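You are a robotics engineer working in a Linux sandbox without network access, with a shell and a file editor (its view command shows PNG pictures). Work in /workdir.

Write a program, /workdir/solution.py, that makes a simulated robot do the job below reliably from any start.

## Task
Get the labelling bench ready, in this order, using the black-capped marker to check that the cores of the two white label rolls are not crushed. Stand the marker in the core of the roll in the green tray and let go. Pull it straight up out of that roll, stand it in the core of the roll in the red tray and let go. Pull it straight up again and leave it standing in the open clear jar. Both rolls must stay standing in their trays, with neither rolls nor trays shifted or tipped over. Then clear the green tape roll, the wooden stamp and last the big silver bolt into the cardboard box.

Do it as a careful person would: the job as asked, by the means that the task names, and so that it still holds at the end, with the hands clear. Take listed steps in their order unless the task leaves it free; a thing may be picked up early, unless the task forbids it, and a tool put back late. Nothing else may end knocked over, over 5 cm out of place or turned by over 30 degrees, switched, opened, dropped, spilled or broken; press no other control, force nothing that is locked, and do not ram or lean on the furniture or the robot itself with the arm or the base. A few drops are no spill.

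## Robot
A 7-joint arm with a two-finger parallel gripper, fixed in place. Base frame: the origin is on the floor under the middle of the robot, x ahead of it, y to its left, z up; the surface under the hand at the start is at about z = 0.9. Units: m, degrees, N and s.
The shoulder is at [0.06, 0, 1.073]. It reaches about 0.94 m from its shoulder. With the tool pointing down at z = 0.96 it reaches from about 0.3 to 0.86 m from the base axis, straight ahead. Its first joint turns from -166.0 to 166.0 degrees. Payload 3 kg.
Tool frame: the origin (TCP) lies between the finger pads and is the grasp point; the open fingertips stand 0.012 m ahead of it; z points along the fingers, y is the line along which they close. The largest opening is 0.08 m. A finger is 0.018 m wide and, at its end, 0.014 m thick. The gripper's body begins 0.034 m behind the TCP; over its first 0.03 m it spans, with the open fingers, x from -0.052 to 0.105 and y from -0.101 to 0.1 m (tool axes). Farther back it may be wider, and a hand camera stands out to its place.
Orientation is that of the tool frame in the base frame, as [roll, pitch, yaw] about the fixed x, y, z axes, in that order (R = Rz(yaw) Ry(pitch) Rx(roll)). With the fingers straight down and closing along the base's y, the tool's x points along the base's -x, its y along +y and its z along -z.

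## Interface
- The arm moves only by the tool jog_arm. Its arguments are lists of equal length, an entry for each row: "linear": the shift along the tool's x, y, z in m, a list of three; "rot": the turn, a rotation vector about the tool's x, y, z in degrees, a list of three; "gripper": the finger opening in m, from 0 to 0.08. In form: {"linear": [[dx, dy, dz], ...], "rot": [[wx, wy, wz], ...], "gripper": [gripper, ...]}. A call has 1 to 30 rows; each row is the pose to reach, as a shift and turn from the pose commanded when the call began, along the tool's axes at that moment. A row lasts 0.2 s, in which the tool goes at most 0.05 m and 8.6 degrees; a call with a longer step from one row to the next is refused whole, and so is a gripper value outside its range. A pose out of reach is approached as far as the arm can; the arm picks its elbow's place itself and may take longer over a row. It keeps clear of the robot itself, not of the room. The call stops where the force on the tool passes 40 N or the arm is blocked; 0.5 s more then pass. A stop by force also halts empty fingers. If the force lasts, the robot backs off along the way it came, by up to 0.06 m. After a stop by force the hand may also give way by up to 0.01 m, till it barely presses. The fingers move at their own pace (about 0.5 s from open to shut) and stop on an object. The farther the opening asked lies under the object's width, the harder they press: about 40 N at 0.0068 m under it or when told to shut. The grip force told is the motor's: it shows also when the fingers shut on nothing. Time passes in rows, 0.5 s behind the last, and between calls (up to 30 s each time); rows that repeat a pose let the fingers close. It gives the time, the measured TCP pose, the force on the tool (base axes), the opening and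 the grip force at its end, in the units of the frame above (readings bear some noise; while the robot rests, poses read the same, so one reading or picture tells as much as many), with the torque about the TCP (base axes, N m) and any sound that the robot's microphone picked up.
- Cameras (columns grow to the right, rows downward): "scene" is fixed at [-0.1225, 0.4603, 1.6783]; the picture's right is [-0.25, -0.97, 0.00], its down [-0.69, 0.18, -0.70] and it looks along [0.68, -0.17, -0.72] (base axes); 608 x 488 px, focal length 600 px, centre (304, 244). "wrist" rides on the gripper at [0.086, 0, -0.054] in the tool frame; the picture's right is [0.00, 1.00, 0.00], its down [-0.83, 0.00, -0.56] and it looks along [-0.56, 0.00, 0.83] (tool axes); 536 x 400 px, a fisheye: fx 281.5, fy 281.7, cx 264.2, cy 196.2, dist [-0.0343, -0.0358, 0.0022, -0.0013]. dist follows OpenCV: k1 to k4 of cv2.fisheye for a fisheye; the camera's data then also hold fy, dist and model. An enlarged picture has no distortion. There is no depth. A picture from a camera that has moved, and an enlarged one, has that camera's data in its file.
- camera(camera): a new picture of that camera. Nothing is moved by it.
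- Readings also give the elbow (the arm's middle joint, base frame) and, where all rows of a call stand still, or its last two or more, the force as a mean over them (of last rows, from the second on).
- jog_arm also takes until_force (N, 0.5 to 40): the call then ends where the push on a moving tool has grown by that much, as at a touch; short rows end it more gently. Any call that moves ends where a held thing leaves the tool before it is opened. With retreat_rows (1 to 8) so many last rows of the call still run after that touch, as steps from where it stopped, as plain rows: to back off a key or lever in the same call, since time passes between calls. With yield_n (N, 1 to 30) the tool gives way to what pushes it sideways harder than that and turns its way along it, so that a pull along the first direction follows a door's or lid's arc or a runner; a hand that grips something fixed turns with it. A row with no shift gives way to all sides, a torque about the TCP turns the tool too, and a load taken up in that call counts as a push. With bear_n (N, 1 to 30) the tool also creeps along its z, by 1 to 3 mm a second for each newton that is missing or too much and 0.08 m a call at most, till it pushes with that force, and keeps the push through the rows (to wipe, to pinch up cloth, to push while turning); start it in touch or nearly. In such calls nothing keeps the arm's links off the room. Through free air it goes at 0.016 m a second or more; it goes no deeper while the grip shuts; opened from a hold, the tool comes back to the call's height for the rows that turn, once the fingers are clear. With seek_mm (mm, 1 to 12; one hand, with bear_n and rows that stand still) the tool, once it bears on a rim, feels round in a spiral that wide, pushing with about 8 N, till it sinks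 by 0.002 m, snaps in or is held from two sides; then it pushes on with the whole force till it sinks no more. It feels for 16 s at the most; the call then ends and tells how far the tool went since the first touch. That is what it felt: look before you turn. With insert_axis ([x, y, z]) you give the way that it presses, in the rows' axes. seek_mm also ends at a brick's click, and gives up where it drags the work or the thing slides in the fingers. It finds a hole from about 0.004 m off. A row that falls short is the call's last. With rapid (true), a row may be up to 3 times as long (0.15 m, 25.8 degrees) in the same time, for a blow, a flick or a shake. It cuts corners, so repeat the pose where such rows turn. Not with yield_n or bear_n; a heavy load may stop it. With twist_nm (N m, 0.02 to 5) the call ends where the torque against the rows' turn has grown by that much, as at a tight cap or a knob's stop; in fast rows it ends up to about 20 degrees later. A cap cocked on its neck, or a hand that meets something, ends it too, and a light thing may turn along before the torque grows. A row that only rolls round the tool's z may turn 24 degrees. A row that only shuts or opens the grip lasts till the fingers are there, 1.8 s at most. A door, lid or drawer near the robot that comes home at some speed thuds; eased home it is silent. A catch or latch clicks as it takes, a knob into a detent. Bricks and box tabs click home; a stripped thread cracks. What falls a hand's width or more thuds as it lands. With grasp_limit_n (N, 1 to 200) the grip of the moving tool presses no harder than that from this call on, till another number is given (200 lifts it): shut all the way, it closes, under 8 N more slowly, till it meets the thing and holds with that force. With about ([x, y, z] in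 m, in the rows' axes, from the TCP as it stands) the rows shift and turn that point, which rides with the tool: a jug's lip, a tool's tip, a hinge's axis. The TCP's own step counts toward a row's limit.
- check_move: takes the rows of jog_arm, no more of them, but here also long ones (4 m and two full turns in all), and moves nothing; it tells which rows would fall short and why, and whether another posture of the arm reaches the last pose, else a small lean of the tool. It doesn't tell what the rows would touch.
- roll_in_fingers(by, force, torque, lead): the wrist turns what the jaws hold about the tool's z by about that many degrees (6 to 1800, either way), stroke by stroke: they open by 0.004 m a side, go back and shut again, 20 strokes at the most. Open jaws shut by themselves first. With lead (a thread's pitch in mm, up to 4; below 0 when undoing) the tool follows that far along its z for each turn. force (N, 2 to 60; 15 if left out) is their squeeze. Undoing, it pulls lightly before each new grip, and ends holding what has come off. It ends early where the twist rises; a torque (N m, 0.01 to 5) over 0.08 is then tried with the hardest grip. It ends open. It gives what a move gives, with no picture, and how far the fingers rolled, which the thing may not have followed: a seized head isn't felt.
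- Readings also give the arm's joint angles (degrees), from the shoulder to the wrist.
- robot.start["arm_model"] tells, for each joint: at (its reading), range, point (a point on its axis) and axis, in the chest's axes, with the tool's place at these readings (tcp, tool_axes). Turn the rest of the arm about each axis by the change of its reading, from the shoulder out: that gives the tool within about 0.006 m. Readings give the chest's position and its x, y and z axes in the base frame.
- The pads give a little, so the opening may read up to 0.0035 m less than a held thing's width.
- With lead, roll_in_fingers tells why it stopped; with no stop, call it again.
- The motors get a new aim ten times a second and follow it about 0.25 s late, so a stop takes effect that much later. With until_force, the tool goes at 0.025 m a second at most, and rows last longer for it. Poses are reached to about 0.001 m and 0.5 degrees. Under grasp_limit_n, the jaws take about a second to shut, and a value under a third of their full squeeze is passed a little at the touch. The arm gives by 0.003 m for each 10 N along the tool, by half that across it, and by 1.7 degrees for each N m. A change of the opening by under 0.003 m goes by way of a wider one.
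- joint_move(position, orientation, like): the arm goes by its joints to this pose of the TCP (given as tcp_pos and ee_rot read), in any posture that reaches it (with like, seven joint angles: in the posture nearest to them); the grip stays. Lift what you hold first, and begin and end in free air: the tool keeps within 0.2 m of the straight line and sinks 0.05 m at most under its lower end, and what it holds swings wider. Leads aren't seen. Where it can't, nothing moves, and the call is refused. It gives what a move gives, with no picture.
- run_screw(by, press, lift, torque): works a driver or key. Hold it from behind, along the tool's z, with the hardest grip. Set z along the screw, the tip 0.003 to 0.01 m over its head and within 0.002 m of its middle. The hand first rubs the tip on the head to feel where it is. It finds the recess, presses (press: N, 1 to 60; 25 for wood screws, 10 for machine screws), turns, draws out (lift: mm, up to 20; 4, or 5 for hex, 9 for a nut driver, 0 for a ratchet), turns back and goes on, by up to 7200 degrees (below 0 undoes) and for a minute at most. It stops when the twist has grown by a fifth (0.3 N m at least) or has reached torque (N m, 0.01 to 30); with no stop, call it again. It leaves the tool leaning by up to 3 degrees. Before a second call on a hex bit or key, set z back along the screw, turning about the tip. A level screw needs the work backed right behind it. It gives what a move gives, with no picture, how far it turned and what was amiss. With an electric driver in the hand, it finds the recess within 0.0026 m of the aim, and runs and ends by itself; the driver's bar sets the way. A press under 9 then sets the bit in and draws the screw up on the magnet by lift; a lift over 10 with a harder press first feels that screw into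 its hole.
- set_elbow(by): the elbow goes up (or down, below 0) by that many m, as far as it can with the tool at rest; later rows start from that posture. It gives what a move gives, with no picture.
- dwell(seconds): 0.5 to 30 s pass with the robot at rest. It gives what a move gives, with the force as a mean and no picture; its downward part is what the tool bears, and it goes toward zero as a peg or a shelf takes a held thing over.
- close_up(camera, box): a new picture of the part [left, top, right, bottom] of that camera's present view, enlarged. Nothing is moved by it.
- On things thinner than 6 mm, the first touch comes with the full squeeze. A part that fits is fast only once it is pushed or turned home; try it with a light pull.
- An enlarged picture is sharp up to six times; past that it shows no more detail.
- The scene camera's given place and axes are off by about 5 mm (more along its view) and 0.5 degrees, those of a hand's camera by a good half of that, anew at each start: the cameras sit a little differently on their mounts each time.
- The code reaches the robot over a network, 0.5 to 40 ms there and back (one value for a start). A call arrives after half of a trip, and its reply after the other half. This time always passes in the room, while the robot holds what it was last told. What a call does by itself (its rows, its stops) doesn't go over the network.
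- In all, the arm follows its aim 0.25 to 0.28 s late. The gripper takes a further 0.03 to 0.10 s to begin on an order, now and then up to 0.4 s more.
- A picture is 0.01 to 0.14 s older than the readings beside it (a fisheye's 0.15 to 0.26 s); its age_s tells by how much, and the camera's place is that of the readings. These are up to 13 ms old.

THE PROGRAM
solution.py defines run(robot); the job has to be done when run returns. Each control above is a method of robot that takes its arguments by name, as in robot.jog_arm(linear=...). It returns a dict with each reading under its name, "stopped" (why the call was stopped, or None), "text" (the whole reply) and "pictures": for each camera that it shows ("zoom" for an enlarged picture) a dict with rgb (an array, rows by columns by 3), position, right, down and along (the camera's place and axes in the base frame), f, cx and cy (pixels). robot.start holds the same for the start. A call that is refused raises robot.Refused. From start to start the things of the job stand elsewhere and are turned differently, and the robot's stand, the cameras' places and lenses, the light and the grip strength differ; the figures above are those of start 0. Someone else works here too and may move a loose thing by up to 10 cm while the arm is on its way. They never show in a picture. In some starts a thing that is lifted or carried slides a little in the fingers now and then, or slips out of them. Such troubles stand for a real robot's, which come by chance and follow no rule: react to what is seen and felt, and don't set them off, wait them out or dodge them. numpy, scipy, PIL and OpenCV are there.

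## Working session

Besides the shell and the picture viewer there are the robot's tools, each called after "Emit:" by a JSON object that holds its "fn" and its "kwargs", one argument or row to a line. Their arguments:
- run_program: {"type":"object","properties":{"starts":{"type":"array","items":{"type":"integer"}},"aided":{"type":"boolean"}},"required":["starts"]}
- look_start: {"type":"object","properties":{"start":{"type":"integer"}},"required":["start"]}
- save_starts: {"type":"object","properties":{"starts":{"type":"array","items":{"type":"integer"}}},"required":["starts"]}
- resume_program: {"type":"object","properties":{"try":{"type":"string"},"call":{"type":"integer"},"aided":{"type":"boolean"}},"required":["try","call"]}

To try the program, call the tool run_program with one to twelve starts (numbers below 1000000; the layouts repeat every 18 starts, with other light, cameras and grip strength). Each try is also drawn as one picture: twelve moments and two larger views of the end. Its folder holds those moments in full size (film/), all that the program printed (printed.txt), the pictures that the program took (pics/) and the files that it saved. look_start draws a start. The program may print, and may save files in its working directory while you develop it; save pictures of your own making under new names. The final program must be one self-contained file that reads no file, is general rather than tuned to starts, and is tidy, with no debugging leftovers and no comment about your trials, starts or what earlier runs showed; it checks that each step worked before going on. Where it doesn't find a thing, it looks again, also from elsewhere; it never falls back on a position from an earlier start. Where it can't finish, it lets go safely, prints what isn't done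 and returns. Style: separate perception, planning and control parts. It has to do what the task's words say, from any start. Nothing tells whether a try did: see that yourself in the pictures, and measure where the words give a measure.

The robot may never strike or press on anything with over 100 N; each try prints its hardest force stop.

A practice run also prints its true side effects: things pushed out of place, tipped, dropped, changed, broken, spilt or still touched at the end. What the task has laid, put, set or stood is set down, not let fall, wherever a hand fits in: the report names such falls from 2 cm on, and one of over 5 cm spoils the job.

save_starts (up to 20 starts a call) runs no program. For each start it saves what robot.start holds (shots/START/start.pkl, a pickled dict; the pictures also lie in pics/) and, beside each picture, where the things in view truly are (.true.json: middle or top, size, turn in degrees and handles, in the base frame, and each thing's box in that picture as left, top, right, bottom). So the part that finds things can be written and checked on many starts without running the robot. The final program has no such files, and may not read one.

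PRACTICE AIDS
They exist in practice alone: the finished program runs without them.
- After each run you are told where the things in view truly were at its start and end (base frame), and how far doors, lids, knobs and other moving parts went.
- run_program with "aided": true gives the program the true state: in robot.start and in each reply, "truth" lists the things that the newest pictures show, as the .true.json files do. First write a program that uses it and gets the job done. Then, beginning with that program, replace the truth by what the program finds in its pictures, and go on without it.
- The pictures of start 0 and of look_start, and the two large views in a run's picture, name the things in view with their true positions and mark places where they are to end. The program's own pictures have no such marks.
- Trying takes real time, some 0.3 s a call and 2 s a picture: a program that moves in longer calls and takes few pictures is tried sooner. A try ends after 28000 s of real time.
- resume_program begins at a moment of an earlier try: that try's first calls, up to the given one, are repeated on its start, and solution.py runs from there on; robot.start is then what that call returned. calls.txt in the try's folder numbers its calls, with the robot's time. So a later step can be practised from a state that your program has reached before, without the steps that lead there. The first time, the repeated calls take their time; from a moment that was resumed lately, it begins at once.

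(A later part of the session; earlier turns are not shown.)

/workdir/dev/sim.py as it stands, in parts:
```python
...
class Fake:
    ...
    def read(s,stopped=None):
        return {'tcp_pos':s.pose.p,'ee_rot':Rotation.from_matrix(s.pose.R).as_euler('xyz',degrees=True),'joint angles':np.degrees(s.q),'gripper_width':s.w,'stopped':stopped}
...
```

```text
truly, at the end (base frame, m): marker pen middle [0.403, 0.54, 0.971], turned 158.0 degrees; pass tray middle [0.587, 0.403, 0.914], turned -135.0 degrees; table stand middle [-0.569, -1.679, 0.37], turned -135.0 degrees; reject tray middle [0.488, 0.502, 0.914], turned -135.0 degrees; sample jar middle [0.402, 0.539, 0.941], turned -135.0 degrees; insulating tape middle [0.762, 0.227, 0.913], turned -178.0 degrees; cardboard box middle [0.78, 0.218, 0.944], turned 156.0 degrees; rubber stamp middle [0.81, 0.204, 0.943], turned -108.0 degrees; bolt middle [0.765, 0.229, 0.928], turned -78.0 degrees; label roll middle [0.587, 0.403, 0.933], turned -135.0 degrees; label roll middle [0.488, 0.502, 0.933], turned -135.0 degrees; cable tie middle [0.806, 0.024, 0.902], turned -39.0 degrees; cable tie middle [0.791, 0.009, 0.902], turned -42.0 degrees; cable tie middle [0.776, -0.006, 0.902], turned -45.0 degrees; top middle fixings cabinet drawer middle [1.004, 0.424, 1.132], slid to 0.0 (shut 0.0, open 0.125); top left fixings cabinet drawer middle [0.913, 0.516, 1.132], slid to 0.0 (shut 0.0, open 0.125)
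truly, parts that move: print button slides from 0 (shut) to 2 (open) mm: -0 at the start, -0 to -0 on the way, -0 at the end; top left fixings cabinet drawer slides from 0 (shut) to 125 (open) mm: 0 at the start, 0 to 0 on the way, 0 at the end; top middle fixings cabinet drawer slides from 0 (shut) to 125 (open) mm: 0 at the start, 0 to 0 on the way, 0 at the end; printer lid turns from 0 (shut) to 105 (open) degrees: -0 at the start, -0 to -0 on the way, -0 at the end; right workbench drawer slides from 0 (shut) to 415 (open) mm: 0 at the start, 0 to 0 on the way, 0 at the end; middle left fixings cabinet drawer slides from 0 (shut) to 125 (open) mm: 0 at the start, 0 to 0 on the way, 0 at the end; middle middle fixings cabinet drawer slides from 0 (shut) to 125 (open) mm: 0 at the start, 0 to 0 on the way, 0 at the end; bottom middle fixings cabinet drawer slides from 0 (shut) to 125 (open) mm: 0 at the start, 0 to 0 on the way, 0 at the end
done: find the things on the bench
setback: the marker is no longer under the fingers
done: stand the marker in the green roll
done: stand the marker in the red roll
done: stand the marker in the jar
done: put the tape in the box
done: put the stamp in the box
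setback: a move fell short (stopped in row 10: the held thing left the tool; the commanded pose is now the measured one)
setback: a move fell short (stopped in row 10: the held thing left the tool; the commanded pose is now the measured one)
done: put the bolt in the box

start 104: the program ran to its end; ended at 624 s after 350 calls; force stops 0; side effects: none; picture: runs/022_start104/film.png
truly, at the start (base frame, m): marker pen middle [0.409, 0.313, 0.909], turned -76.0 degrees; pass tray middle [0.552, 0.438, 0.914], turned -135.0 degrees; table stand middle [-0.605, -1.644, 0.37], turned -135.0 degrees; reject tray middle [0.453, 0.537, 0.914], turned -135.0 degrees; sample jar middle [0.366, 0.574, 0.941], turned -135.0 degrees; insulating tape middle [0.581, 0.313, 0.909], turned -66.0 degrees; cardboard box middle [0.86, 0.167, 0.944], turned 70.0 degrees; rubber stamp middle [0.713, 0.313, 0.939], turned -42.0 degrees; bolt middle [0.666, 0.163, 0.909], turned -128.0 degrees; label roll middle [0.552, 0.438, 0.933], turned -135.0 degrees; label roll middle [0.453, 0.537, 0.933], turned -135.0 degrees; ink pad middle [0.17, 0.622, 0.908], turned -135.0 degrees; print button middle [0.37, 0.684, 0.976], slid to -0.0 (shut 0.0, open 0.002); label printer middle [0.371, 0.728, 0.937], turned -45.0 degrees
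truly, at the end (base frame, m): marker pen middle [0.367, 0.573, 0.971], turned -17.0 degrees; pass tray middle [0.552, 0.438, 0.914], turned -135.0 degrees; table stand middle [-0.605, -1.644, 0.37], turned -135.0 degrees; reject tray middle [0.453, 0.537, 0.914], turned -135.0 degrees; sample jar middle [0.366, 0.574, 0.941], turned -135.0 degrees; insulating tape middle [0.854, 0.149, 0.913], turned -110.0 degrees; cardboard box middle [0.86, 0.167, 0.944], turned 70.0 degrees; rubber stamp middle [0.877, 0.197, 0.943], turned -22.0 degrees; bolt middle [0.838, 0.131, 0.929], turned 134.0 degrees; label roll middle [0.551, 0.438, 0.933], turned -135.0 degrees; label roll middle [0.453, 0.537, 0.933], turned -135.0 degrees; cable tie middle [0.771, 0.06, 0.902], turned -39.0 degrees; cable tie middle [0.756, 0.045, 0.902], turned -42.0 degrees; cable tie middle [0.741, 0.03, 0.902], turned -45.0 degrees; top right fixings cabinet drawer middle [1.06, 0.368, 1.132], slid to 0.0 (shut 0.0, open 0.125); middle right fixings cabinet drawer middle [1.06, 0.368, 1.035], slid to 0.0 (shut 0.0, open 0.125)
truly, parts that move: print button slides from 0 (shut) to 2 (open) mm: -0 at the start, -0 to -0 on the way, -0 at the end; top middle fixings cabinet drawer slides from 0 (shut) to 125 (open) mm: 0 at the start, 0 to 0 on the way, 0 at the end; top left fixings cabinet drawer slides from 0 (shut) to 125 (open) mm: 0 at the start, 0 to 0 on the way, 0 at the end; printer lid turns from 0 (shut) to 105 (open) degrees: -0 at the start, -0 to -0 on the way, -0 at the end; middle left fixings cabinet drawer slides from 0 (shut) to 125 (open) mm: 0 at the start, 0 to 0 on the way, 0 at the end; bottom left fixings cabinet drawer slides from 0 (shut) to 125 (open) mm: 0 at the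 start, 0 to 0 on the way, 0 at the end; middle middle fixings cabinet drawer slides from 0 (shut) to 125 (open) mm: 0 at the start, 0 to 0 on the way, 0 at the end; middle right fixings cabinet drawer slides from 0 (shut) to 125 (open) mm: 0 at the start, 0 to 0 on the way, 0 at the end
done: find the things on the bench
setback: the marker is no longer under the fingers
setback: a move fell short (stopped in row 2: the held thing left the tool; the commanded pose is now the measured one)
done: stand the marker in the green roll
done: stand the marker in the red roll
done: stand the marker in the jar
done: put the tape in the box
done: put the stamp in the box
done: put the bolt in the box

start 105: the program ran to its end; ended at 531 s after 302 calls; force stops 0; side effects: none; picture: runs/022_start105/film.png
truly, at the start (base frame, m): marker pen middle [0.371, 0.206, 0.909], turned -20.0 degrees; pass tray middle [0.516, 0.332, 0.914], turned -135.0 degrees; table stand middle [-0.64, -1.75, 0.37], turned -135.0 degrees; reject tray middle [0.417, 0.431, 0.914], turned -135.0 degrees; sample jar middle [0.222, 0.358, 0.941], turned -165.0 degrees; insulating tape middle [0.788, 0.175, 0.909], turned -101.0 degrees; cardboard box middle [0.588, 0.156, 0.944], turned -106.0 degrees; rubber stamp middle [0.607, 0.401, 0.939], turned -83.0 degrees; bolt middle [0.59, -0.027, 0.909], turned -157.0 degrees; label roll middle [0.516, 0.332, 0.933], turned -135.0 degrees; label roll middle [0.417, 0.431, 0.933], turned -135.0 degrees; print button middle [0.334, 0.578, 0.976], slid to -0.0 (shut 0.0, open 0.002); ink pad middle [0.134, 0.516, 0.908], turned -135.0 degrees; label printer middle [0.335, 0.622, 0.937], turned -45.0 degrees; printer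 lid middle [0.369, 0.656, 0.98], turned to -0.0 degrees (shut 0.0, open 105.0); lot card middle [0.039, 0.647, 0.9], turned -43.0 degrees
truly, at the end (base frame, m): marker pen middle [0.223, 0.356, 0.971], turned 60.0 degrees; pass tray middle [0.516, 0.332, 0.914], turned -135.0 degrees; table stand middle [-0.64, -1.75, 0.37], turned -135.0 degrees; reject tray middle [0.417, 0.431, 0.914], turned -135.0 degrees; sample jar middle [0.222, 0.358, 0.941], turned -165.0 degrees; insulating tape middle [0.581, 0.133, 0.913], turned -162.0 degrees; cardboard box middle [0.588, 0.156, 0.944], turned -106.0 degrees; rubber stamp middle [0.598, 0.19, 0.943], turned -7.0 degrees; bolt middle [0.582, 0.143, 0.932], turned 27.0 degrees; label roll middle [0.516, 0.332, 0.933], turned -135.0 degrees; label roll middle [0.417, 0.431, 0.933], turned -135.0 degrees; cable tie middle [0.735, -0.046, 0.902], turned -39.0 degrees; jar lid middle [0.551, 0.48, 0.907], turned 49.0 degrees; cable tie middle [0.721, -0.061, 0.902], turned -42.0 degrees; cable tie middle [0.706, -0.076, 0.902], turned -45.0 degrees; top left fixings cabinet drawer middle [0.842, 0.445, 1.132], slid to 0.0 (shut 0.0, open 0.125)
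truly, parts that move: print button slides from 0 (shut) to 2 (open) mm: -0 at the start, -0 to -0 on the way, -0 at the end; printer lid turns from 0 (shut) to 105 (open) degrees: -0 at the start, -0 to -0 on the way, -0 at the end; top left fixings cabinet drawer slides from 0 (shut) to 125 (open) mm: 0 at the start, 0 to 0 on the way, 0 at the end; top middle fixings cabinet drawer slides from 0 (shut) to 125 (open) mm: 0 at the start, 0 to 0 on the way, 0 at the end; middle left fixings cabinet drawer slides from 0 (shut) to 125 (open) mm: 0 at the start, 0 to 0 on the way, 0 at the end; middle middle fixings cabinet drawer slides from 0 (shut) to 125 (open) mm: 0 at the start, 0 to 0 on the way, 0 at the end; top right fixings cabinet drawer slides from 0 (shut) to 125 (open) mm: 0 at the start, 0 to 0 on the way, 0 at the end; bottom left fixings cabinet drawer slides from 0 (shut) to 125 (open) mm: 0 at the start, 0 to 0 on the way, 0 at the end
done: find the things on the bench
done: stand the marker in the green roll
done: stand the marker in the red roll
done: stand the marker in the jar
done: put the tape in the box
done: put the stamp in the box
done: put the bolt in the box

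start 106: the program ran to its end; ended at 636 s after 341 calls; force stops 0; side effects: none; picture: runs/022_start106/film.png
truly, at the start (base frame, m): marker pen middle [0.332, 0.308, 0.909], turned -150.0 degrees; pass tray middle [0.516, 0.332, 0.914], turned -135.0 degrees; table stand middle [-0.64, -1.75, 0.37], turned -135.0 degrees; reject tray middle [0.417, 0.431, 0.914], turned -135.0 degrees; sample jar middle [0.228, 0.346, 0.941], turned -81.0 degrees; insulating tape middle [0.82, 0.201, 0.909], turned 77.0 degrees; cardboard box middle [0.581, 0.134, 0.944], turned 122.0 degrees; rubber stamp middle [0.765, 0.088, 0.939], turned 118.0 degrees; bolt middle [0.429, 0.241, 0.909], turned -99.0 degrees; label roll middle [0.516, 0.332, 0.933], turned -135.0 degrees; label roll middle [0.417, 0.431, 0.933], turned -135.0 degrees; cable tie middle [0.706, -0.076, 0.902], turned -45.0 degrees; cable tie middle [0.721, -0.062, 0.902], turned -42.0 degrees; cable tie middle [0.735, -0.046, 0.902], turned -39.0 degrees
truly, at the end (base frame, m): marker pen middle [0.229, 0.348, 0.971], turned 169.0 degrees; pass tray middle [0.516, 0.332, 0.914], turned -135.0 degrees; table stand middle [-0.64, -1.75, 0.37], turned -135.0 degrees; reject tray middle [0.417, 0.431, 0.914], turned -135.0 degrees; sample jar middle [0.228, 0.346, 0.941], turned -81.0 degrees; insulating tape middle [0.567, 0.154, 0.913], turned -130.0 degrees; cardboard box middle [0.581, 0.134, 0.944], turned 122.0 degrees; rubber stamp middle [0.598, 0.109, 0.943], turned 28.0 degrees; bolt middle [0.579, 0.16, 0.925], turned 23.0 degrees; label roll middle [0.516, 0.332, 0.933], turned -135.0 degrees; label roll middle [0.417, 0.431, 0.933], turned -135.0 degrees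; right workbench drawer middle [0.553, 0.229, 0.778], slid to 0.0 (shut 0.0, open 0.415); cable tie middle [0.735, -0.046, 0.902], turned -39.0 degrees; cable tie middle [0.721, -0.062, 0.902], turned -42.0 degrees; cable tie middle [0.706, -0.076, 0.902], turned -45.0 degrees; jar lid middle [0.551, 0.48, 0.907], turned 49.0 degrees
truly, parts that move: print button slides from 0 (shut) to 2 (open) mm: -0 at the start, -0 to -0 on the way, -0 at the end; printer lid turns from 0 (shut) to 105 (open) degrees: -0 at the start, -0 to -0 on the way, -0 at the end; top left fixings cabinet drawer slides from 0 (shut) to 125 (open) mm: 0 at the start, 0 to 0 on the way, 0 at the end; top middle fixings cabinet drawer slides from 0 (shut) to 125 (open) mm: 0 at the start, 0 to 0 on the way, 0 at the end; middle left fixings cabinet drawer slides from 0 (shut) to 125 (open) mm: 0 at the start, 0 to 0 on the way, 0 at the end; middle middle fixings cabinet drawer slides from 0 (shut) to 125 (open) mm: 0 at the start, 0 to 0 on the way, 0 at the end; top right fixings cabinet drawer slides from 0 (shut) to 125 (open) mm: 0 at the start, 0 to 0 on the way, 0 at the end; right workbench drawer slides from 0 (shut) to 415 (open) mm: 0 at the start, 0 to 0 on the way, 0 at the end
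done: find the things on the bench
done: stand the marker in the green roll
done: stand the marker in the red roll
done: stand the marker in the jar
done: put the tape in the box
done: put the stamp in the box
done: put the bolt in the box

start 107: the program ran to its end; ended at 646 s after 359 calls; force stops 0; side effects: none; picture: runs/022_start107/film.png
truly, at the start (base frame, m): marker pen middle [0.433, 0.252, 0.909], turned 64.0 degrees; pass tray middle [0.516, 0.403, 0.914], turned -135.0 degrees; table stand middle [-0.64, -1.679, 0.37], turned -135.0 degrees; reject tray middle [0.417, 0.502, 0.914], turned -135.0 degrees; sample jar middle [0.375, 0.325, 0.941], turned -138.0 degrees; insulating tape middle [0.786, 0.267, 0.909], turned 25.0 degrees; cardboard box middle [0.781, 0.091, 0.944], turned -44.0 degrees; rubber stamp middle [0.628, 0.199, 0.939], turned 129.0 degrees; bolt middle [0.63, 0.357, 0.909], turned 21.0 degrees; label roll middle [0.516, 0.403, 0.933], turned -135.0 degrees; label roll middle [0.417, 0.502, 0.933], turned -135.0 degrees
truly, at the end (base frame, m): marker pen middle [0.377, 0.324, 0.971], turned 68.0 degrees; pass tray middle [0.516, 0.403, 0.914], turned -135.0 degrees; table stand middle [-0.64, -1.679, 0.37], turned -135.0 degrees; reject tray middle [0.417, 0.502, 0.914], turned -135.0 degrees; sample jar middle [0.375, 0.325, 0.941], turned -138.0 degrees; insulating tape middle [0.767, 0.106, 0.913], turned 118.0 degrees; cardboard box middle [0.781, 0.091, 0.944], turned -44.0 degrees; rubber stamp middle [0.81, 0.069, 0.943], turned 40.0 degrees; bolt middle [0.767, 0.108, 0.932], turned 180.0 degrees; label roll middle [0.516, 0.403, 0.933], turned -135.0 degrees; label roll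 middle [0.417, 0.502, 0.933], turned -135.0 degrees; cable tie middle [0.735, 0.024, 0.902], turned -39.0 degrees; cable tie middle [0.721, 0.009, 0.902], turned -42.0 degrees; cable tie middle [0.706, -0.006, 0.902], turned -45.0 degrees; top right fixings cabinet drawer middle [1.025, 0.333, 1.132], slid to 0.0 (shut 0.0, open 0.125); top middle fixings cabinet drawer middle [0.933, 0.424, 1.132], slid to 0.0 (shut 0.0, open 0.125)
truly, parts that move: print button slides from 0 (shut) to 2 (open) mm: -0 at the start, -0 to -0 on the way, -0 at the end; printer lid turns from 0 (shut) to 105 (open) degrees: -0 at the start, -0 to -0 on the way, -0 at the end; top middle fixings cabinet drawer slides from 0 (shut) to 125 (open) mm: 0 at the start, 0 to 0 on the way, 0 at the end; top left fixings cabinet drawer slides from 0 (shut) to 125 (open) mm: 0 at the start, 0 to 0 on the way, 0 at the end; top right fixings cabinet drawer slides from 0 (shut) to 125 (open) mm: 0 at the start, 0 to 0 on the way, 0 at the end; middle left fixings cabinet drawer slides from 0 (shut) to 125 (open) mm: 0 at the start, 0 to 0 on the way, 0 at the end; bottom left fixings cabinet drawer slides from 0 (shut) to 125 (open) mm: 0 at the start, 0 to 0 on the way, 0 at the end; right workbench drawer slides from 0 (shut) to 415 (open) mm: 0 at the start, 0 to 0 on the way, 0 at the end
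done: find the things on the bench
done: stand the marker in the green roll
done: stand the marker in the red roll
done: stand the marker in the jar
done: put the tape in the box
setback: a move fell short (stopped in row 18: the held thing left the tool; the commanded pose is now the measured one)
done: put the stamp in the box
done: put the bolt in the box

start 108: the program ran to its end; ended at 546 s after 295 calls; force stops 0; side effects: none; picture: runs/022_start108/film.png
truly, at the start (base frame, m): marker pen middle [0.41, 0.31, 0.909], turned -132.0 degrees; pass tray middle [0.551, 0.439, 0.914], turned -135.0 degrees; table stand middle [-0.604, -1.644, 0.37], turned -135.0 degrees; reject tray middle [0.452, 0.537, 0.914], turned -135.0 degrees; sample jar middle [0.366, 0.574, 0.941], turned -135.0 degrees; insulating tape middle [0.575, 0.291, 0.909], turned -127.0 degrees; cardboard box middle [0.633, 0.149, 0.944], turned 57.0 degrees; rubber stamp middle [0.793, 0.226, 0.939], turned -44.0 degrees; bolt middle [0.674, 0.414, 0.909], turned -155.0 degrees; label roll middle [0.551, 0.439, 0.933], turned -135.0 degrees; label roll middle [0.452, 0.537, 0.933], turned -135.0 degrees
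truly, at the end (base frame, m): marker pen middle [0.368, 0.575, 0.971], turned 155.0 degrees; pass tray middle [0.551, 0.439, 0.914], turned -135.0 degrees; table stand middle [-0.604, -1.644, 0.37], turned -135.0 degrees; reject tray middle [0.452, 0.537, 0.914], turned -135.0 degrees; sample jar middle [0.366, 0.574, 0.941], turned -135.0 degrees; insulating tape middle [0.649, 0.172, 0.913], turned -100.0 degrees; cardboard box middle [0.633, 0.149, 0.944], turned 57.0 degrees; rubber stamp middle [0.619, 0.125, 0.943], turned 153.0 degrees; bolt middle [0.652, 0.167, 0.932], turned 89.0 degrees; label roll middle [0.551, 0.439, 0.933], turned -135.0 degrees; label roll middle [0.452, 0.537, 0.933], turned -135.0 degrees; cable tie middle [0.741, 0.03, 0.902], turned -45.0 degrees; cable tie middle [0.756, 0.045, 0.902], turned -42.0 degrees; cable tie middle [0.771, 0.06, 0.902], turned -39.0 degrees; jar lid middle [0.587, 0.586, 0.907], turned 49.0 degrees
truly, parts that move: print button slides from 0 (shut) to 2 (open) mm: -0 at the start, -0 to -0 on the way, -0 at the end; top middle fixings cabinet drawer slides from 0 (shut) to 125 (open) mm: 0 at the start, 0 to 0 on the way, 0 at the end; top left fixings cabinet drawer slides from 0 (shut) to 125 (open) mm: 0 at the start, 0 to 0 on the way, 0 at the end; printer lid turns from 0 (shut) to 105 (open) degrees: -0 at the start, -0 to -0 on the way, -0 at the end; middle left fixings cabinet drawer slides from 0 (shut) to 125 (open) mm: 0 at the start, 0 to 0 on the way, 0 at the end; bottom left fixings cabinet drawer slides from 0 (shut) to 125 (open) mm: 0 at the start, 0 to 0 on the way, 0 at the end; middle middle fixings cabinet drawer slides from 0 (shut) to 125 (open) mm: 0 at the start, 0 to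 0 on the way, 0 at the end; top right fixings cabinet drawer slides from 0 (shut) to 125 (open) mm: 0 at the start, 0 to 0 on the way, 0 at the end
done: find the things on the bench
done: stand the marker in the green roll
done: stand the marker in the red roll
done: stand the marker in the jar
done: put the tape in the box
done: put the stamp in the box
done: put the bolt in the box

start 109: the program ran to its end; ended at 545 s after 296 calls; force stops 0; side effects: none; picture: runs/022_start109/film.png
truly, at the start (base frame, m): marker pen middle [0.452, -0.099, 0.909], turned -37.0 degrees; pass tray middle [0.6, -0.13, 0.914], turned -180.0 degrees; reject tray middle [0.6, 0.01, 0.914], turned -180.0 degrees; sample jar middle [0.565, 0.097, 0.941], turned -180.0 degrees; insulating tape middle [0.587, -0.385, 0.909], turned 179.0 degrees; cardboard box middle [0.443, -0.384, 0.944], turned -16.0 degrees; rubber stamp middle [0.733, -0.381, 0.939], turned 52.0 degrees; bolt middle [0.694, -0.252, 0.909], turned 165.0 degrees; label roll middle [0.6, -0.13, 0.933], turned -180.0 degrees; label roll middle [0.6, 0.01, 0.933], turned -180.0 degrees; cable tie middle [0.445, -0.553, 0.902], turned -90.0 degrees; cable tie middle [0.466, -0.553, 0.902], turned -87.0 degrees; cable tie middle [0.487, -0.553, 0.902], turned -84.0 degrees
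truly, at the end (base frame, m): marker pen middle [0.567, 0.095, 0.971], turned 26.0 degrees; pass tray middle [0.6, -0.13, 0.914], turned 180.0 degrees; table stand middle [-1.69, -0.785, 0.37], turned -180.0 degrees; reject tray middle [0.6, 0.01, 0.914], turned 180.0 degrees; sample jar middle [0.565, 0.097, 0.941], turned 180.0 degrees; insulating tape middle [0.463, -0.391, 0.913], turned -93.0 degrees; cardboard box middle [0.443, -0.384, 0.944], turned -16.0 degrees; rubber stamp middle [0.411, -0.373, 0.943], turned 67.0 degrees; bolt middle [0.461, -0.386, 0.932], turned 29.0 degrees; label roll middle [0.599, -0.13, 0.933], turned 180.0 degrees; label roll middle [0.6, 0.01, 0.933], turned 180.0 degrees; cable tie middle [0.445, -0.553, 0.902], turned -90.0 degrees; cable tie middle [0.466, -0.553, 0.902], turned -87.0 degrees; cable tie middle [0.487, -0.553, 0.902], turned -84.0 degrees; right workbench drawer middle [0.553, -0.229, 0.778], slid to 0.0 (shut 0.0, open 0.415); jar lid middle [0.729, -0.051, 0.907], turned 4.0 degrees
truly, parts that move: print button slides from 0 (shut) to 2 (open) mm: -0 at the start, -0 to -0 on the way, -0 at the end; printer lid turns from 0 (shut) to 105 (open) degrees: -0 at the start, -0 to -0 on the way, -0 at the end; top left fixings cabinet drawer slides from 0 (shut) to 125 (open) mm: 0 at the start, 0 to 0 on the way, 0 at the end; top middle fixings cabinet drawer slides from 0 (shut) to 125 (open) mm: 0 at the start, 0 to 0 on the way, 0 at the end; top right fixings cabinet drawer slides from 0 (shut) to 125 (open) mm: 0 at the start, 0 to 0 on the way, 0 at the end; middle middle fixings cabinet drawer slides from 0 (shut) to 125 (open) mm: 0 at the start, 0 to 0 on the way, 0 at the end; right workbench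 drawer slides from 0 (shut) to 415 (open) mm: 0 at the start, 0 to 0 on the way, 0 at the end; middle left fixings cabinet drawer slides from 0 (shut) to 125 (open) mm: 0 at the start, 0 to 0 on the way, 0 at the end
done: find the things on the bench
done: stand the marker in the green roll
done: stand the marker in the red roll
done: stand the marker in the jar
done: put the tape in the box
done: put the stamp in the box
done: put the bolt in the box

start 110: the program ran to its end; ended at 697 s after 354 calls; force stops 0; side effects: none; picture: runs/022_start110/film.png
truly, at the start (base frame, m): marker pen middle [0.453, 0.412, 0.909], turned 137.0 degrees; pass tray middle [0.552, 0.438, 0.914], turned -135.0 degrees; table stand middle [-0.605, -1.644, 0.37], turned -135.0 degrees; reject tray middle [0.453, 0.537, 0.914], turned -135.0 degrees; sample jar middle [0.366, 0.574, 0.941], turned -135.0 degrees; insulating tape middle [0.547, 0.171, 0.909], turned -142.0 degrees; cardboard box middle [0.88, 0.18, 0.944], turned -92.0 degrees; rubber stamp middle [0.644, 0.245, 0.939], turned -95.0 degrees; bolt middle [0.711, 0.164, 0.909], turned -44.0 degrees; label roll middle [0.552, 0.438, 0.933], turned -135.0 degrees; label roll middle [0.453, 0.537, 0.933], turned -135.0 degrees
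truly, at the end (base frame, m): marker pen middle [0.368, 0.575, 0.971], turned 153.0 degrees; pass tray middle [0.552, 0.438, 0.914], turned -135.0 degrees; table stand middle [-0.605, -1.644, 0.37], turned -135.0 degrees; reject tray middle [0.453, 0.537, 0.914], turned -135.0 degrees; sample jar middle [0.367, 0.574, 0.941], turned -135.0 degrees; insulating tape middle [0.882, 0.199, 0.913], turned 6.0 degrees; cardboard box middle [0.88, 0.18, 0.944], turned -92.0 degrees; rubber stamp middle [0.881, 0.142, 0.943], turned -11.0 degrees; bolt middle [0.878, 0.2, 0.932], turned -167.0 degrees; label roll middle [0.552, 0.438, 0.933], turned -135.0 degrees; label roll middle [0.453, 0.537, 0.933], turned -135.0 degrees; cable tie middle [0.771, 0.06, 0.902], turned -39.0 degrees; cable tie middle [0.756, 0.045, 0.902], turned -42.0 degrees; top right fixings cabinet drawer middle [1.06, 0.368, 1.132], slid to 0.0 (shut 0.0, open 0.125); middle right fixings cabinet drawer middle [1.06, 0.368, 1.035], slid to 0.0 (shut 0.0, open 0.125); top middle fixings cabinet drawer middle [0.969, 0.46, 1.132], slid to 0.0 (shut 0.0, open 0.125)
truly, parts that move: print button slides from 0 (shut) to 2 (open) mm: -0 at the start, -0 to -0 on the way, -0 at the end; top middle fixings cabinet drawer slides from 0 (shut) to 125 (open) mm: 0 at the start, 0 to 0 on the way, 0 at the end; top left fixings cabinet drawer slides from 0 (shut) to 125 (open) mm: 0 at the start, 0 to 0 on the way, 0 at the end; printer lid turns from 0 (shut) to 105 (open) degrees: -0 at the start, -0 to -0 on the way, -0 at the end; middle left fixings cabinet drawer slides from 0 (shut) to 125 (open) mm: 0 at the start, 0 to 0 on the way, 0 at the end; bottom left fixings cabinet drawer slides from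 0 (shut) to 125 (open) mm: 0 at the start, 0 to 0 on the way, 0 at the end; middle middle fixings cabinet drawer slides from 0 (shut) to 125 (open) mm: 0 at the start, 0 to 0 on the way, 0 at the end; middle right fixings cabinet drawer slides from 0 (shut) to 125 (open) mm: 0 at the start, 0 to 0 on the way, 0 at the end
done: find the things on the bench
done: stand the marker in the green roll
done: stand the marker in the red roll
done: stand the marker in the jar
setback: the tape is no longer under the fingers
done: put the tape in the box
done: put the stamp in the box
done: put the bolt in the box

start 111: the program ran to its end; ended at 586 s after 308 calls; force stops 0; side effects: none; picture: runs/022_start111/film.png
truly, at the start (base frame, m): marker pen middle [0.429, 0.192, 0.909], turned 132.0 degrees; pass tray middle [0.516, 0.403, 0.914], turned -135.0 degrees; table stand middle [-0.64, -1.679, 0.37], turned -135.0 degrees; reject tray middle [0.417, 0.502, 0.914], turned -135.0 degrees; sample jar middle [0.308, 0.332, 0.941], turned 95.0 degrees; insulating tape middle [0.661, 0.128, 0.909], turned -164.0 degrees; cardboard box middle [0.844, 0.225, 0.944], turned -145.0 degrees; rubber stamp middle [0.694, 0.532, 0.939], turned -166.0 degrees; bolt middle [0.561, 0.227, 0.909], turned 32.0 degrees; label roll middle [0.516, 0.403, 0.933], turned -135.0 degrees; label roll middle [0.417, 0.502, 0.933], turned -135.0 degrees; print button middle [0.334, 0.649, 0.976], slid to -0.0 (shut 0.0, open 0.002)
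truly, at the end (base frame, m): marker pen middle [0.309, 0.332, 0.971], turned 136.0 degrees; pass tray middle [0.516, 0.403, 0.914], turned -135.0 degrees; table stand middle [-0.64, -1.679, 0.37], turned -135.0 degrees; sample jar middle [0.308, 0.332, 0.941], turned 95.0 degrees; insulating tape middle [0.83, 0.214, 0.913], turned 4.0 degrees; cardboard box middle [0.844, 0.225, 0.944], turned -145.0 degrees; rubber stamp middle [0.88, 0.246, 0.943], turned -51.0 degrees; bolt middle [0.843, 0.208, 0.931], turned 12.0 degrees; label roll middle [0.516, 0.403, 0.933], turned -135.0 degrees; top middle fixings cabinet drawer middle [0.933, 0.424, 1.132], slid to 0.0 (shut 0.0, open 0.125); middle middle fixings cabinet drawer middle [0.933, 0.424, 1.035], slid to 0.0 (shut 0.0, open 0.125); top right fixings cabinet drawer middle [1.025, 0.333, 1.132], slid to 0.0 (shut 0.0, open 0.125); small bolt middle [0.933, 0.426, 1.012], turned -32.0 degrees; middle right fixings cabinet drawer middle [1.025, 0.333, 1.035], slid to 0.0 (shut 0.0, open 0.125); small nut middle [1.026, 0.334, 1.011], turned -135.0 degrees; cable tie middle [0.735, 0.024, 0.902], turned -39.0 degrees
truly, parts that move: print button slides from 0 (shut) to 2 (open) mm: -0 at the start, -0 to -0 on the way, -0 at the end; printer lid turns from 0 (shut) to 105 (open) degrees: -0 at the start, -0 to -0 on the way, -0 at the end; top middle fixings cabinet drawer slides from 0 (shut) to 125 (open) mm: 0 at the start, 0 to 0 on the way, 0 at the end; top left fixings cabinet drawer slides from 0 (shut) to 125 (open) mm: 0 at the start, 0 to 0 on the way, 0 at the end; top right fixings cabinet drawer slides from 0 (shut) to 125 (open) mm: 0 at the start, 0 to 0 on the way, 0 at the end; middle middle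 fixings cabinet drawer slides from 0 (shut) to 125 (open) mm: 0 at the start, 0 to 0 on the way, 0 at the end; middle left fixings cabinet drawer slides from 0 (shut) to 125 (open) mm: 0 at the start, 0 to 0 on the way, 0 at the end; bottom left fixings cabinet drawer slides from 0 (shut) to 125 (open) mm: 0 at the start, 0 to 0 on the way, 0 at the end
done: find the things on the bench
done: stand the marker in the green roll
done: stand the marker in the red roll
done: stand the marker in the jar
done: put the tape in the box
done: put the stamp in the box
done: put the bolt in the box
```

View /workdir/runs/022_start103/film.png

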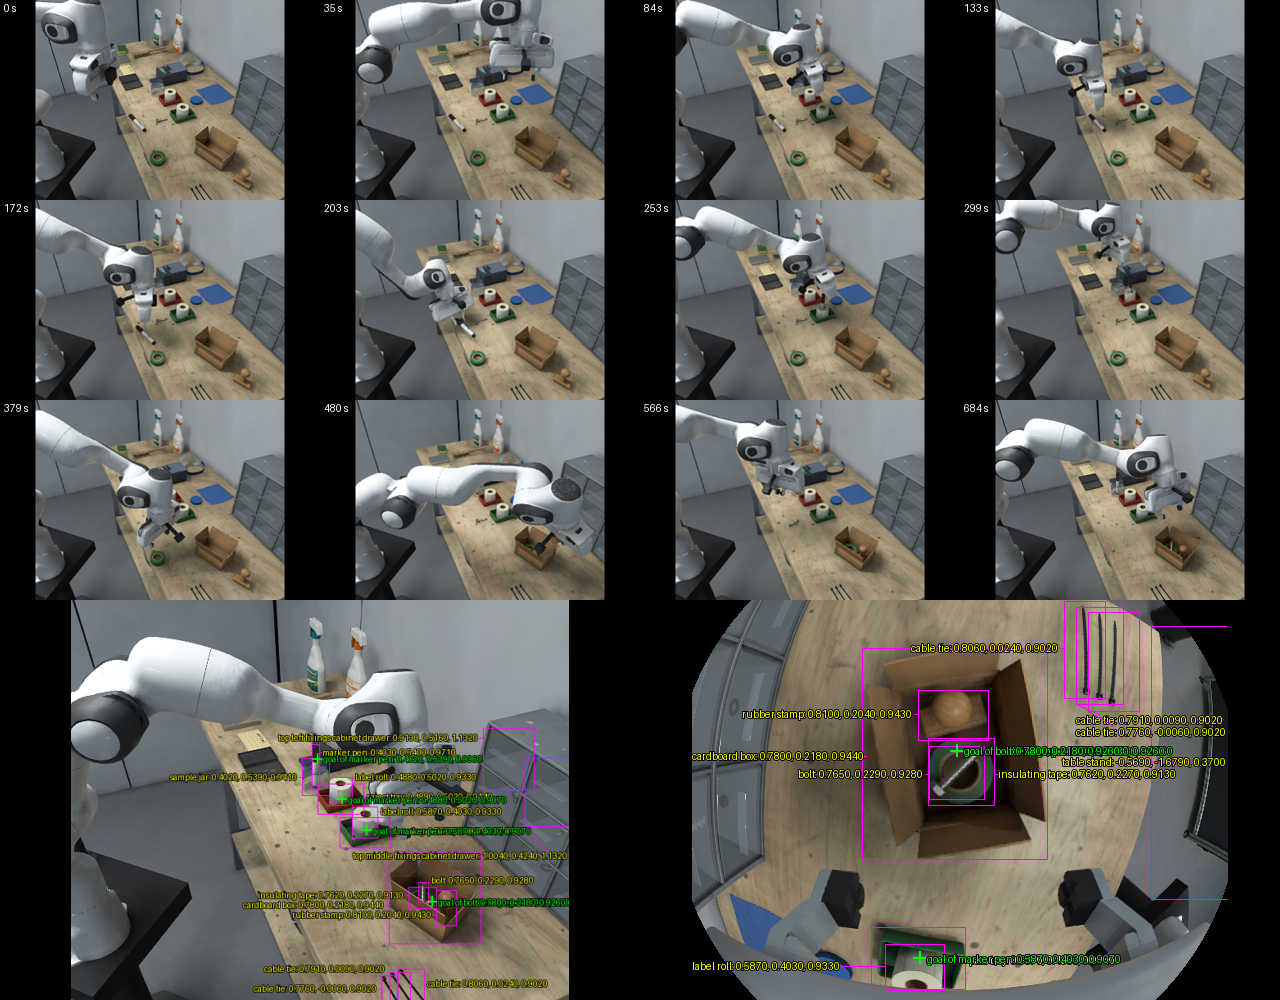

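```bash
cd /workdir; cp solution.py /workdir/dev/good_022.py; ls runs/022_start101 runs/022_start101/film; ls runs/022_start101/pics | tr '\n' ' ' | cut -c1-900; echo; sed -n 58,100p runs/022_start101/calls.txt | cut -c1-160
```

```text
runs/022_start101:
calls.txt
film
film.png
pics
printed.txt
solution.py

runs/022_start101/film:
00_0s.png
01_26s.png
02_76s.png
03_122s.png
04_145s.png
05_171s.png
06_214s.png
07_253s.png
08_299s.png
09_355s.png
10_441s.png
11_514s.png
000_scene.json 000_scene.png 000_wrist.json 000_wrist.png 007_wrist.json 007_wrist.png 012_wrist.json 012_wrist.png 017_wrist.json 017_wrist.png 022_wrist.json 022_wrist.png 027_wrist.json 027_wrist.png 032_wrist.json 032_wrist.png 037_wrist.json 037_wrist.png 042_wrist.json 042_wrist.png 048_wrist.json 048_wrist.png 053_wrist.json 053_wrist.png 058_wrist.json 058_wrist.png 064_wrist.json 064_wrist.png 071_wrist.json 071_wrist.png 083_wrist.json 083_wrist.png 089_wrist.json 089_wrist.png 105_wrist.json 105_wrist.png 110_wrist.json 110_wrist.png 115_wrist.json 115_wrist.png 128_wrist.json 128_wrist.png 136_wrist.json 136_wrist.png 150_wrist.json 150_wrist.png 154_wrist.json 154_wrist.png 159_wrist.json 159_wrist.png 167_wrist.json 167_wrist.png 176_wrist.json 176_wrist.png 191_wrist.json 191_wrist.png 198_wrist.json 198_wrist.png 203_wrist.json 203_wrist.png 208_wrist.json 208_wrist.png 2

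58 160.9 s check_move
59 161.7 s jog_arm
60 168.4 s jog_arm
61 169.2 s jog_arm
62 169.9 s jog_arm
63 170.7 s jog_arm
64 171.5 s jog_arm
65 172.2 s jog_arm
66 173.2 s dwell
67 173.3 s camera
68 174.8 s jog_arm
69 175.5 s jog_arm
70 176.2 s jog_arm
71 177.0 s jog_arm
72 178.0 s dwell
73 178.0 s camera
74 180.1 s jog_arm
75 181.1 s jog_arm
76 181.8 s jog_arm
77 182.5 s jog_arm
78 185.7 s jog_arm
79 187.4 s jog_arm
80 191.0 s jog_arm
81 191.9 s jog_arm
82 193.1 s jog_arm
83 194.0 s jog_arm
84 194.2 s check_move
85 197.4 s jog_arm
86 198.4 s dwell
87 198.5 s camera
88 199.2 s check_move
89 201.4 s jog_arm
90 202.4 s dwell
91 202.4 s camera
92 203.6 s jog_arm
93 203.9 s check_move
94 206.3 s jog_arm
95 207.3 s dwell
96 207.3 s camera
97 208.6 s jog_arm
98 209.4 s jog_arm
99 210.1 s jog_arm
100 210.8 s jog_arm
```

```bash
cd /workdir/dev; cat > check.py <<'EOF'
"""For each try: the pictures after the three releases of the marker, and the last one."""
import sys,glob,json,re,numpy as np,cv2
from PIL import Image
rows=[]
for r in sorted(glob.glob(f'/workdir/runs/{sys.argv[1]}_start*'),key=lambda r:int(r.split('start')[-1])):
    fs=sorted(glob.glob(r+'/pics/*_wrist.png')); ns=[int(f.split('/')[-1][:3]) for f in fs]
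    ims=[np.array(Image.open(f).convert('RGB')) for f in fs]
    cams=[json.load(open(f[:-3]+'json')) for f in fs]
    z=[c['position'][2] for c in cams]
    # a release: many calls since the last picture, which was taken with the marker's tail over a rim
    pick=[i for i in range(1,len(fs)) if ns[i]-ns[i-1]>=12 and 1.12<z[i-1]<1.2 and z[i]>1.14 and np.linalg.norm(np.subtract(cams[i]['position'],cams[i-1]['position'])[:2])<0.2 and ims[i-1][215:290,255:280].mean()<90]
    pick=(pick+[0]*3)[:3] if len(pick)<3 else pick[:3]
    cells=[]
    for i in pick+[len(fs)-1]:
        c=cv2.resize(ims[i][60:340,128:408],(165,165),interpolation=cv2.INTER_AREA); cv2.putText(c,f"{r.split('start')[-1]}:{ns[i]}",(2,12),0,0.42,(255,255,0),1); cells.append(c)
    rows.append(np.hstack(cells))
if len(rows)%2: rows.append(rows[0]*0)
Image.fromarray(np.vstack([np.hstack(rows[i:i+2]) for i in range(0,len(rows),2)])).save('/tmp/a.png')
EOF
python check.py 022
```

```text
(no output)
```

View /tmp/a.png

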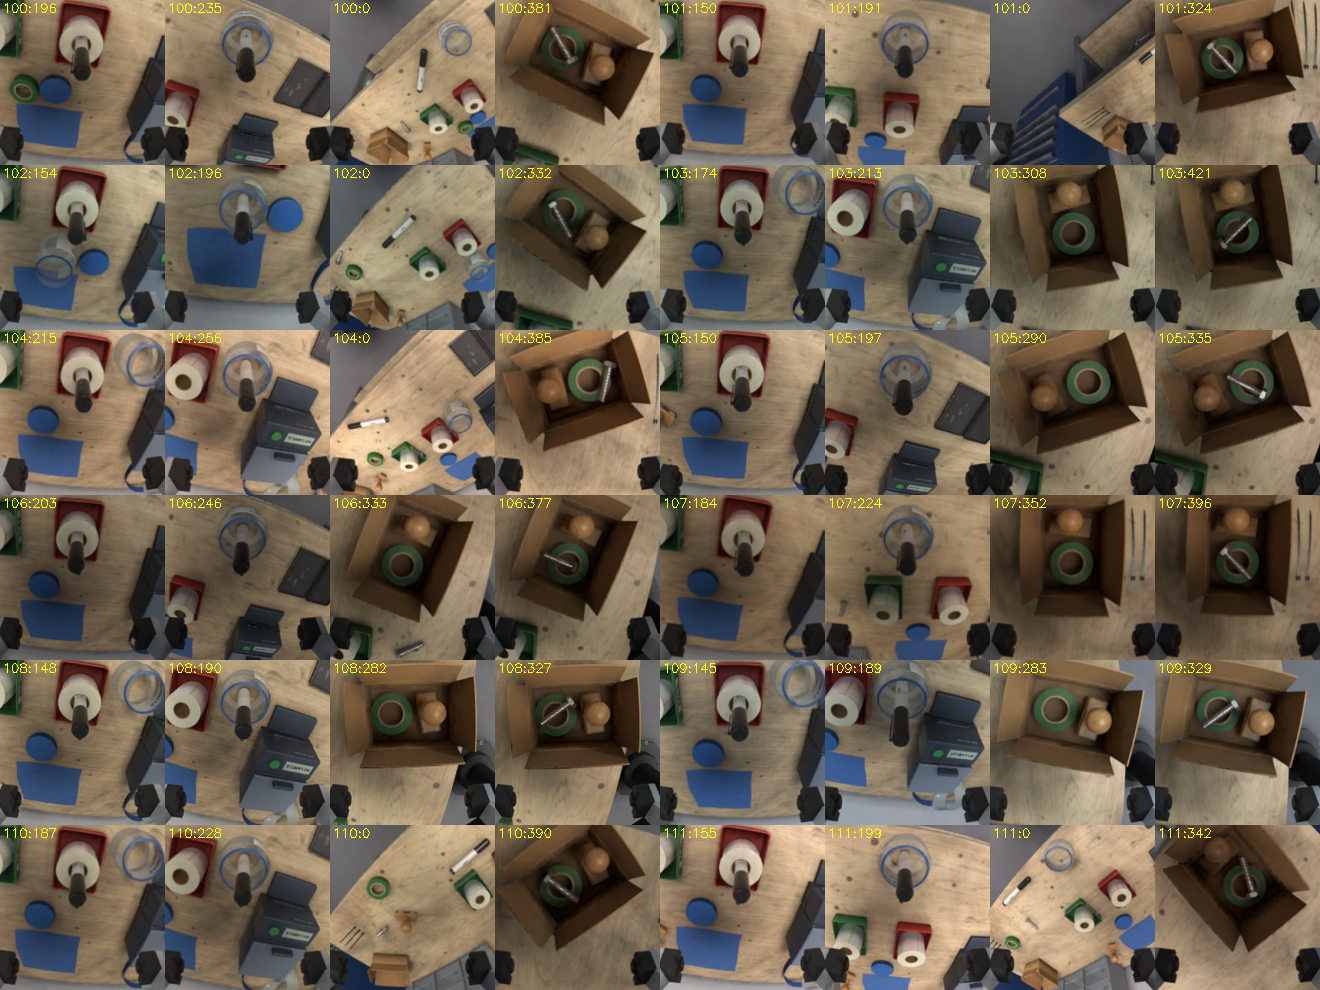

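```bash
cd /workdir/dev; python - <<'EOF'
s=open('check.py').read()
a=s.index("    # a release"); b=s.index("    cells=[]")
s=s[:a]+"""    pick=[i for i in range(1,len(fs)) if ns[i]-ns[i-1]>=12 and z[i]>1.14 and cams[i]['along'][2]<-0.6 and ims[i][170:205,245:285].mean(2).min()<60 and (ims[i][170:205,245:285].mean(2)<75).mean()>0.25 and np.linalg.norm(np.subtract(cams[i]['position'],cams[i-1]['position'])[:2])<0.3]
    pick=(pick+[0]*3)[:3]
"""+s[b:]
open('check.py','w').write(s)
EOF
python check.py 022
```

```text
(no output)
```

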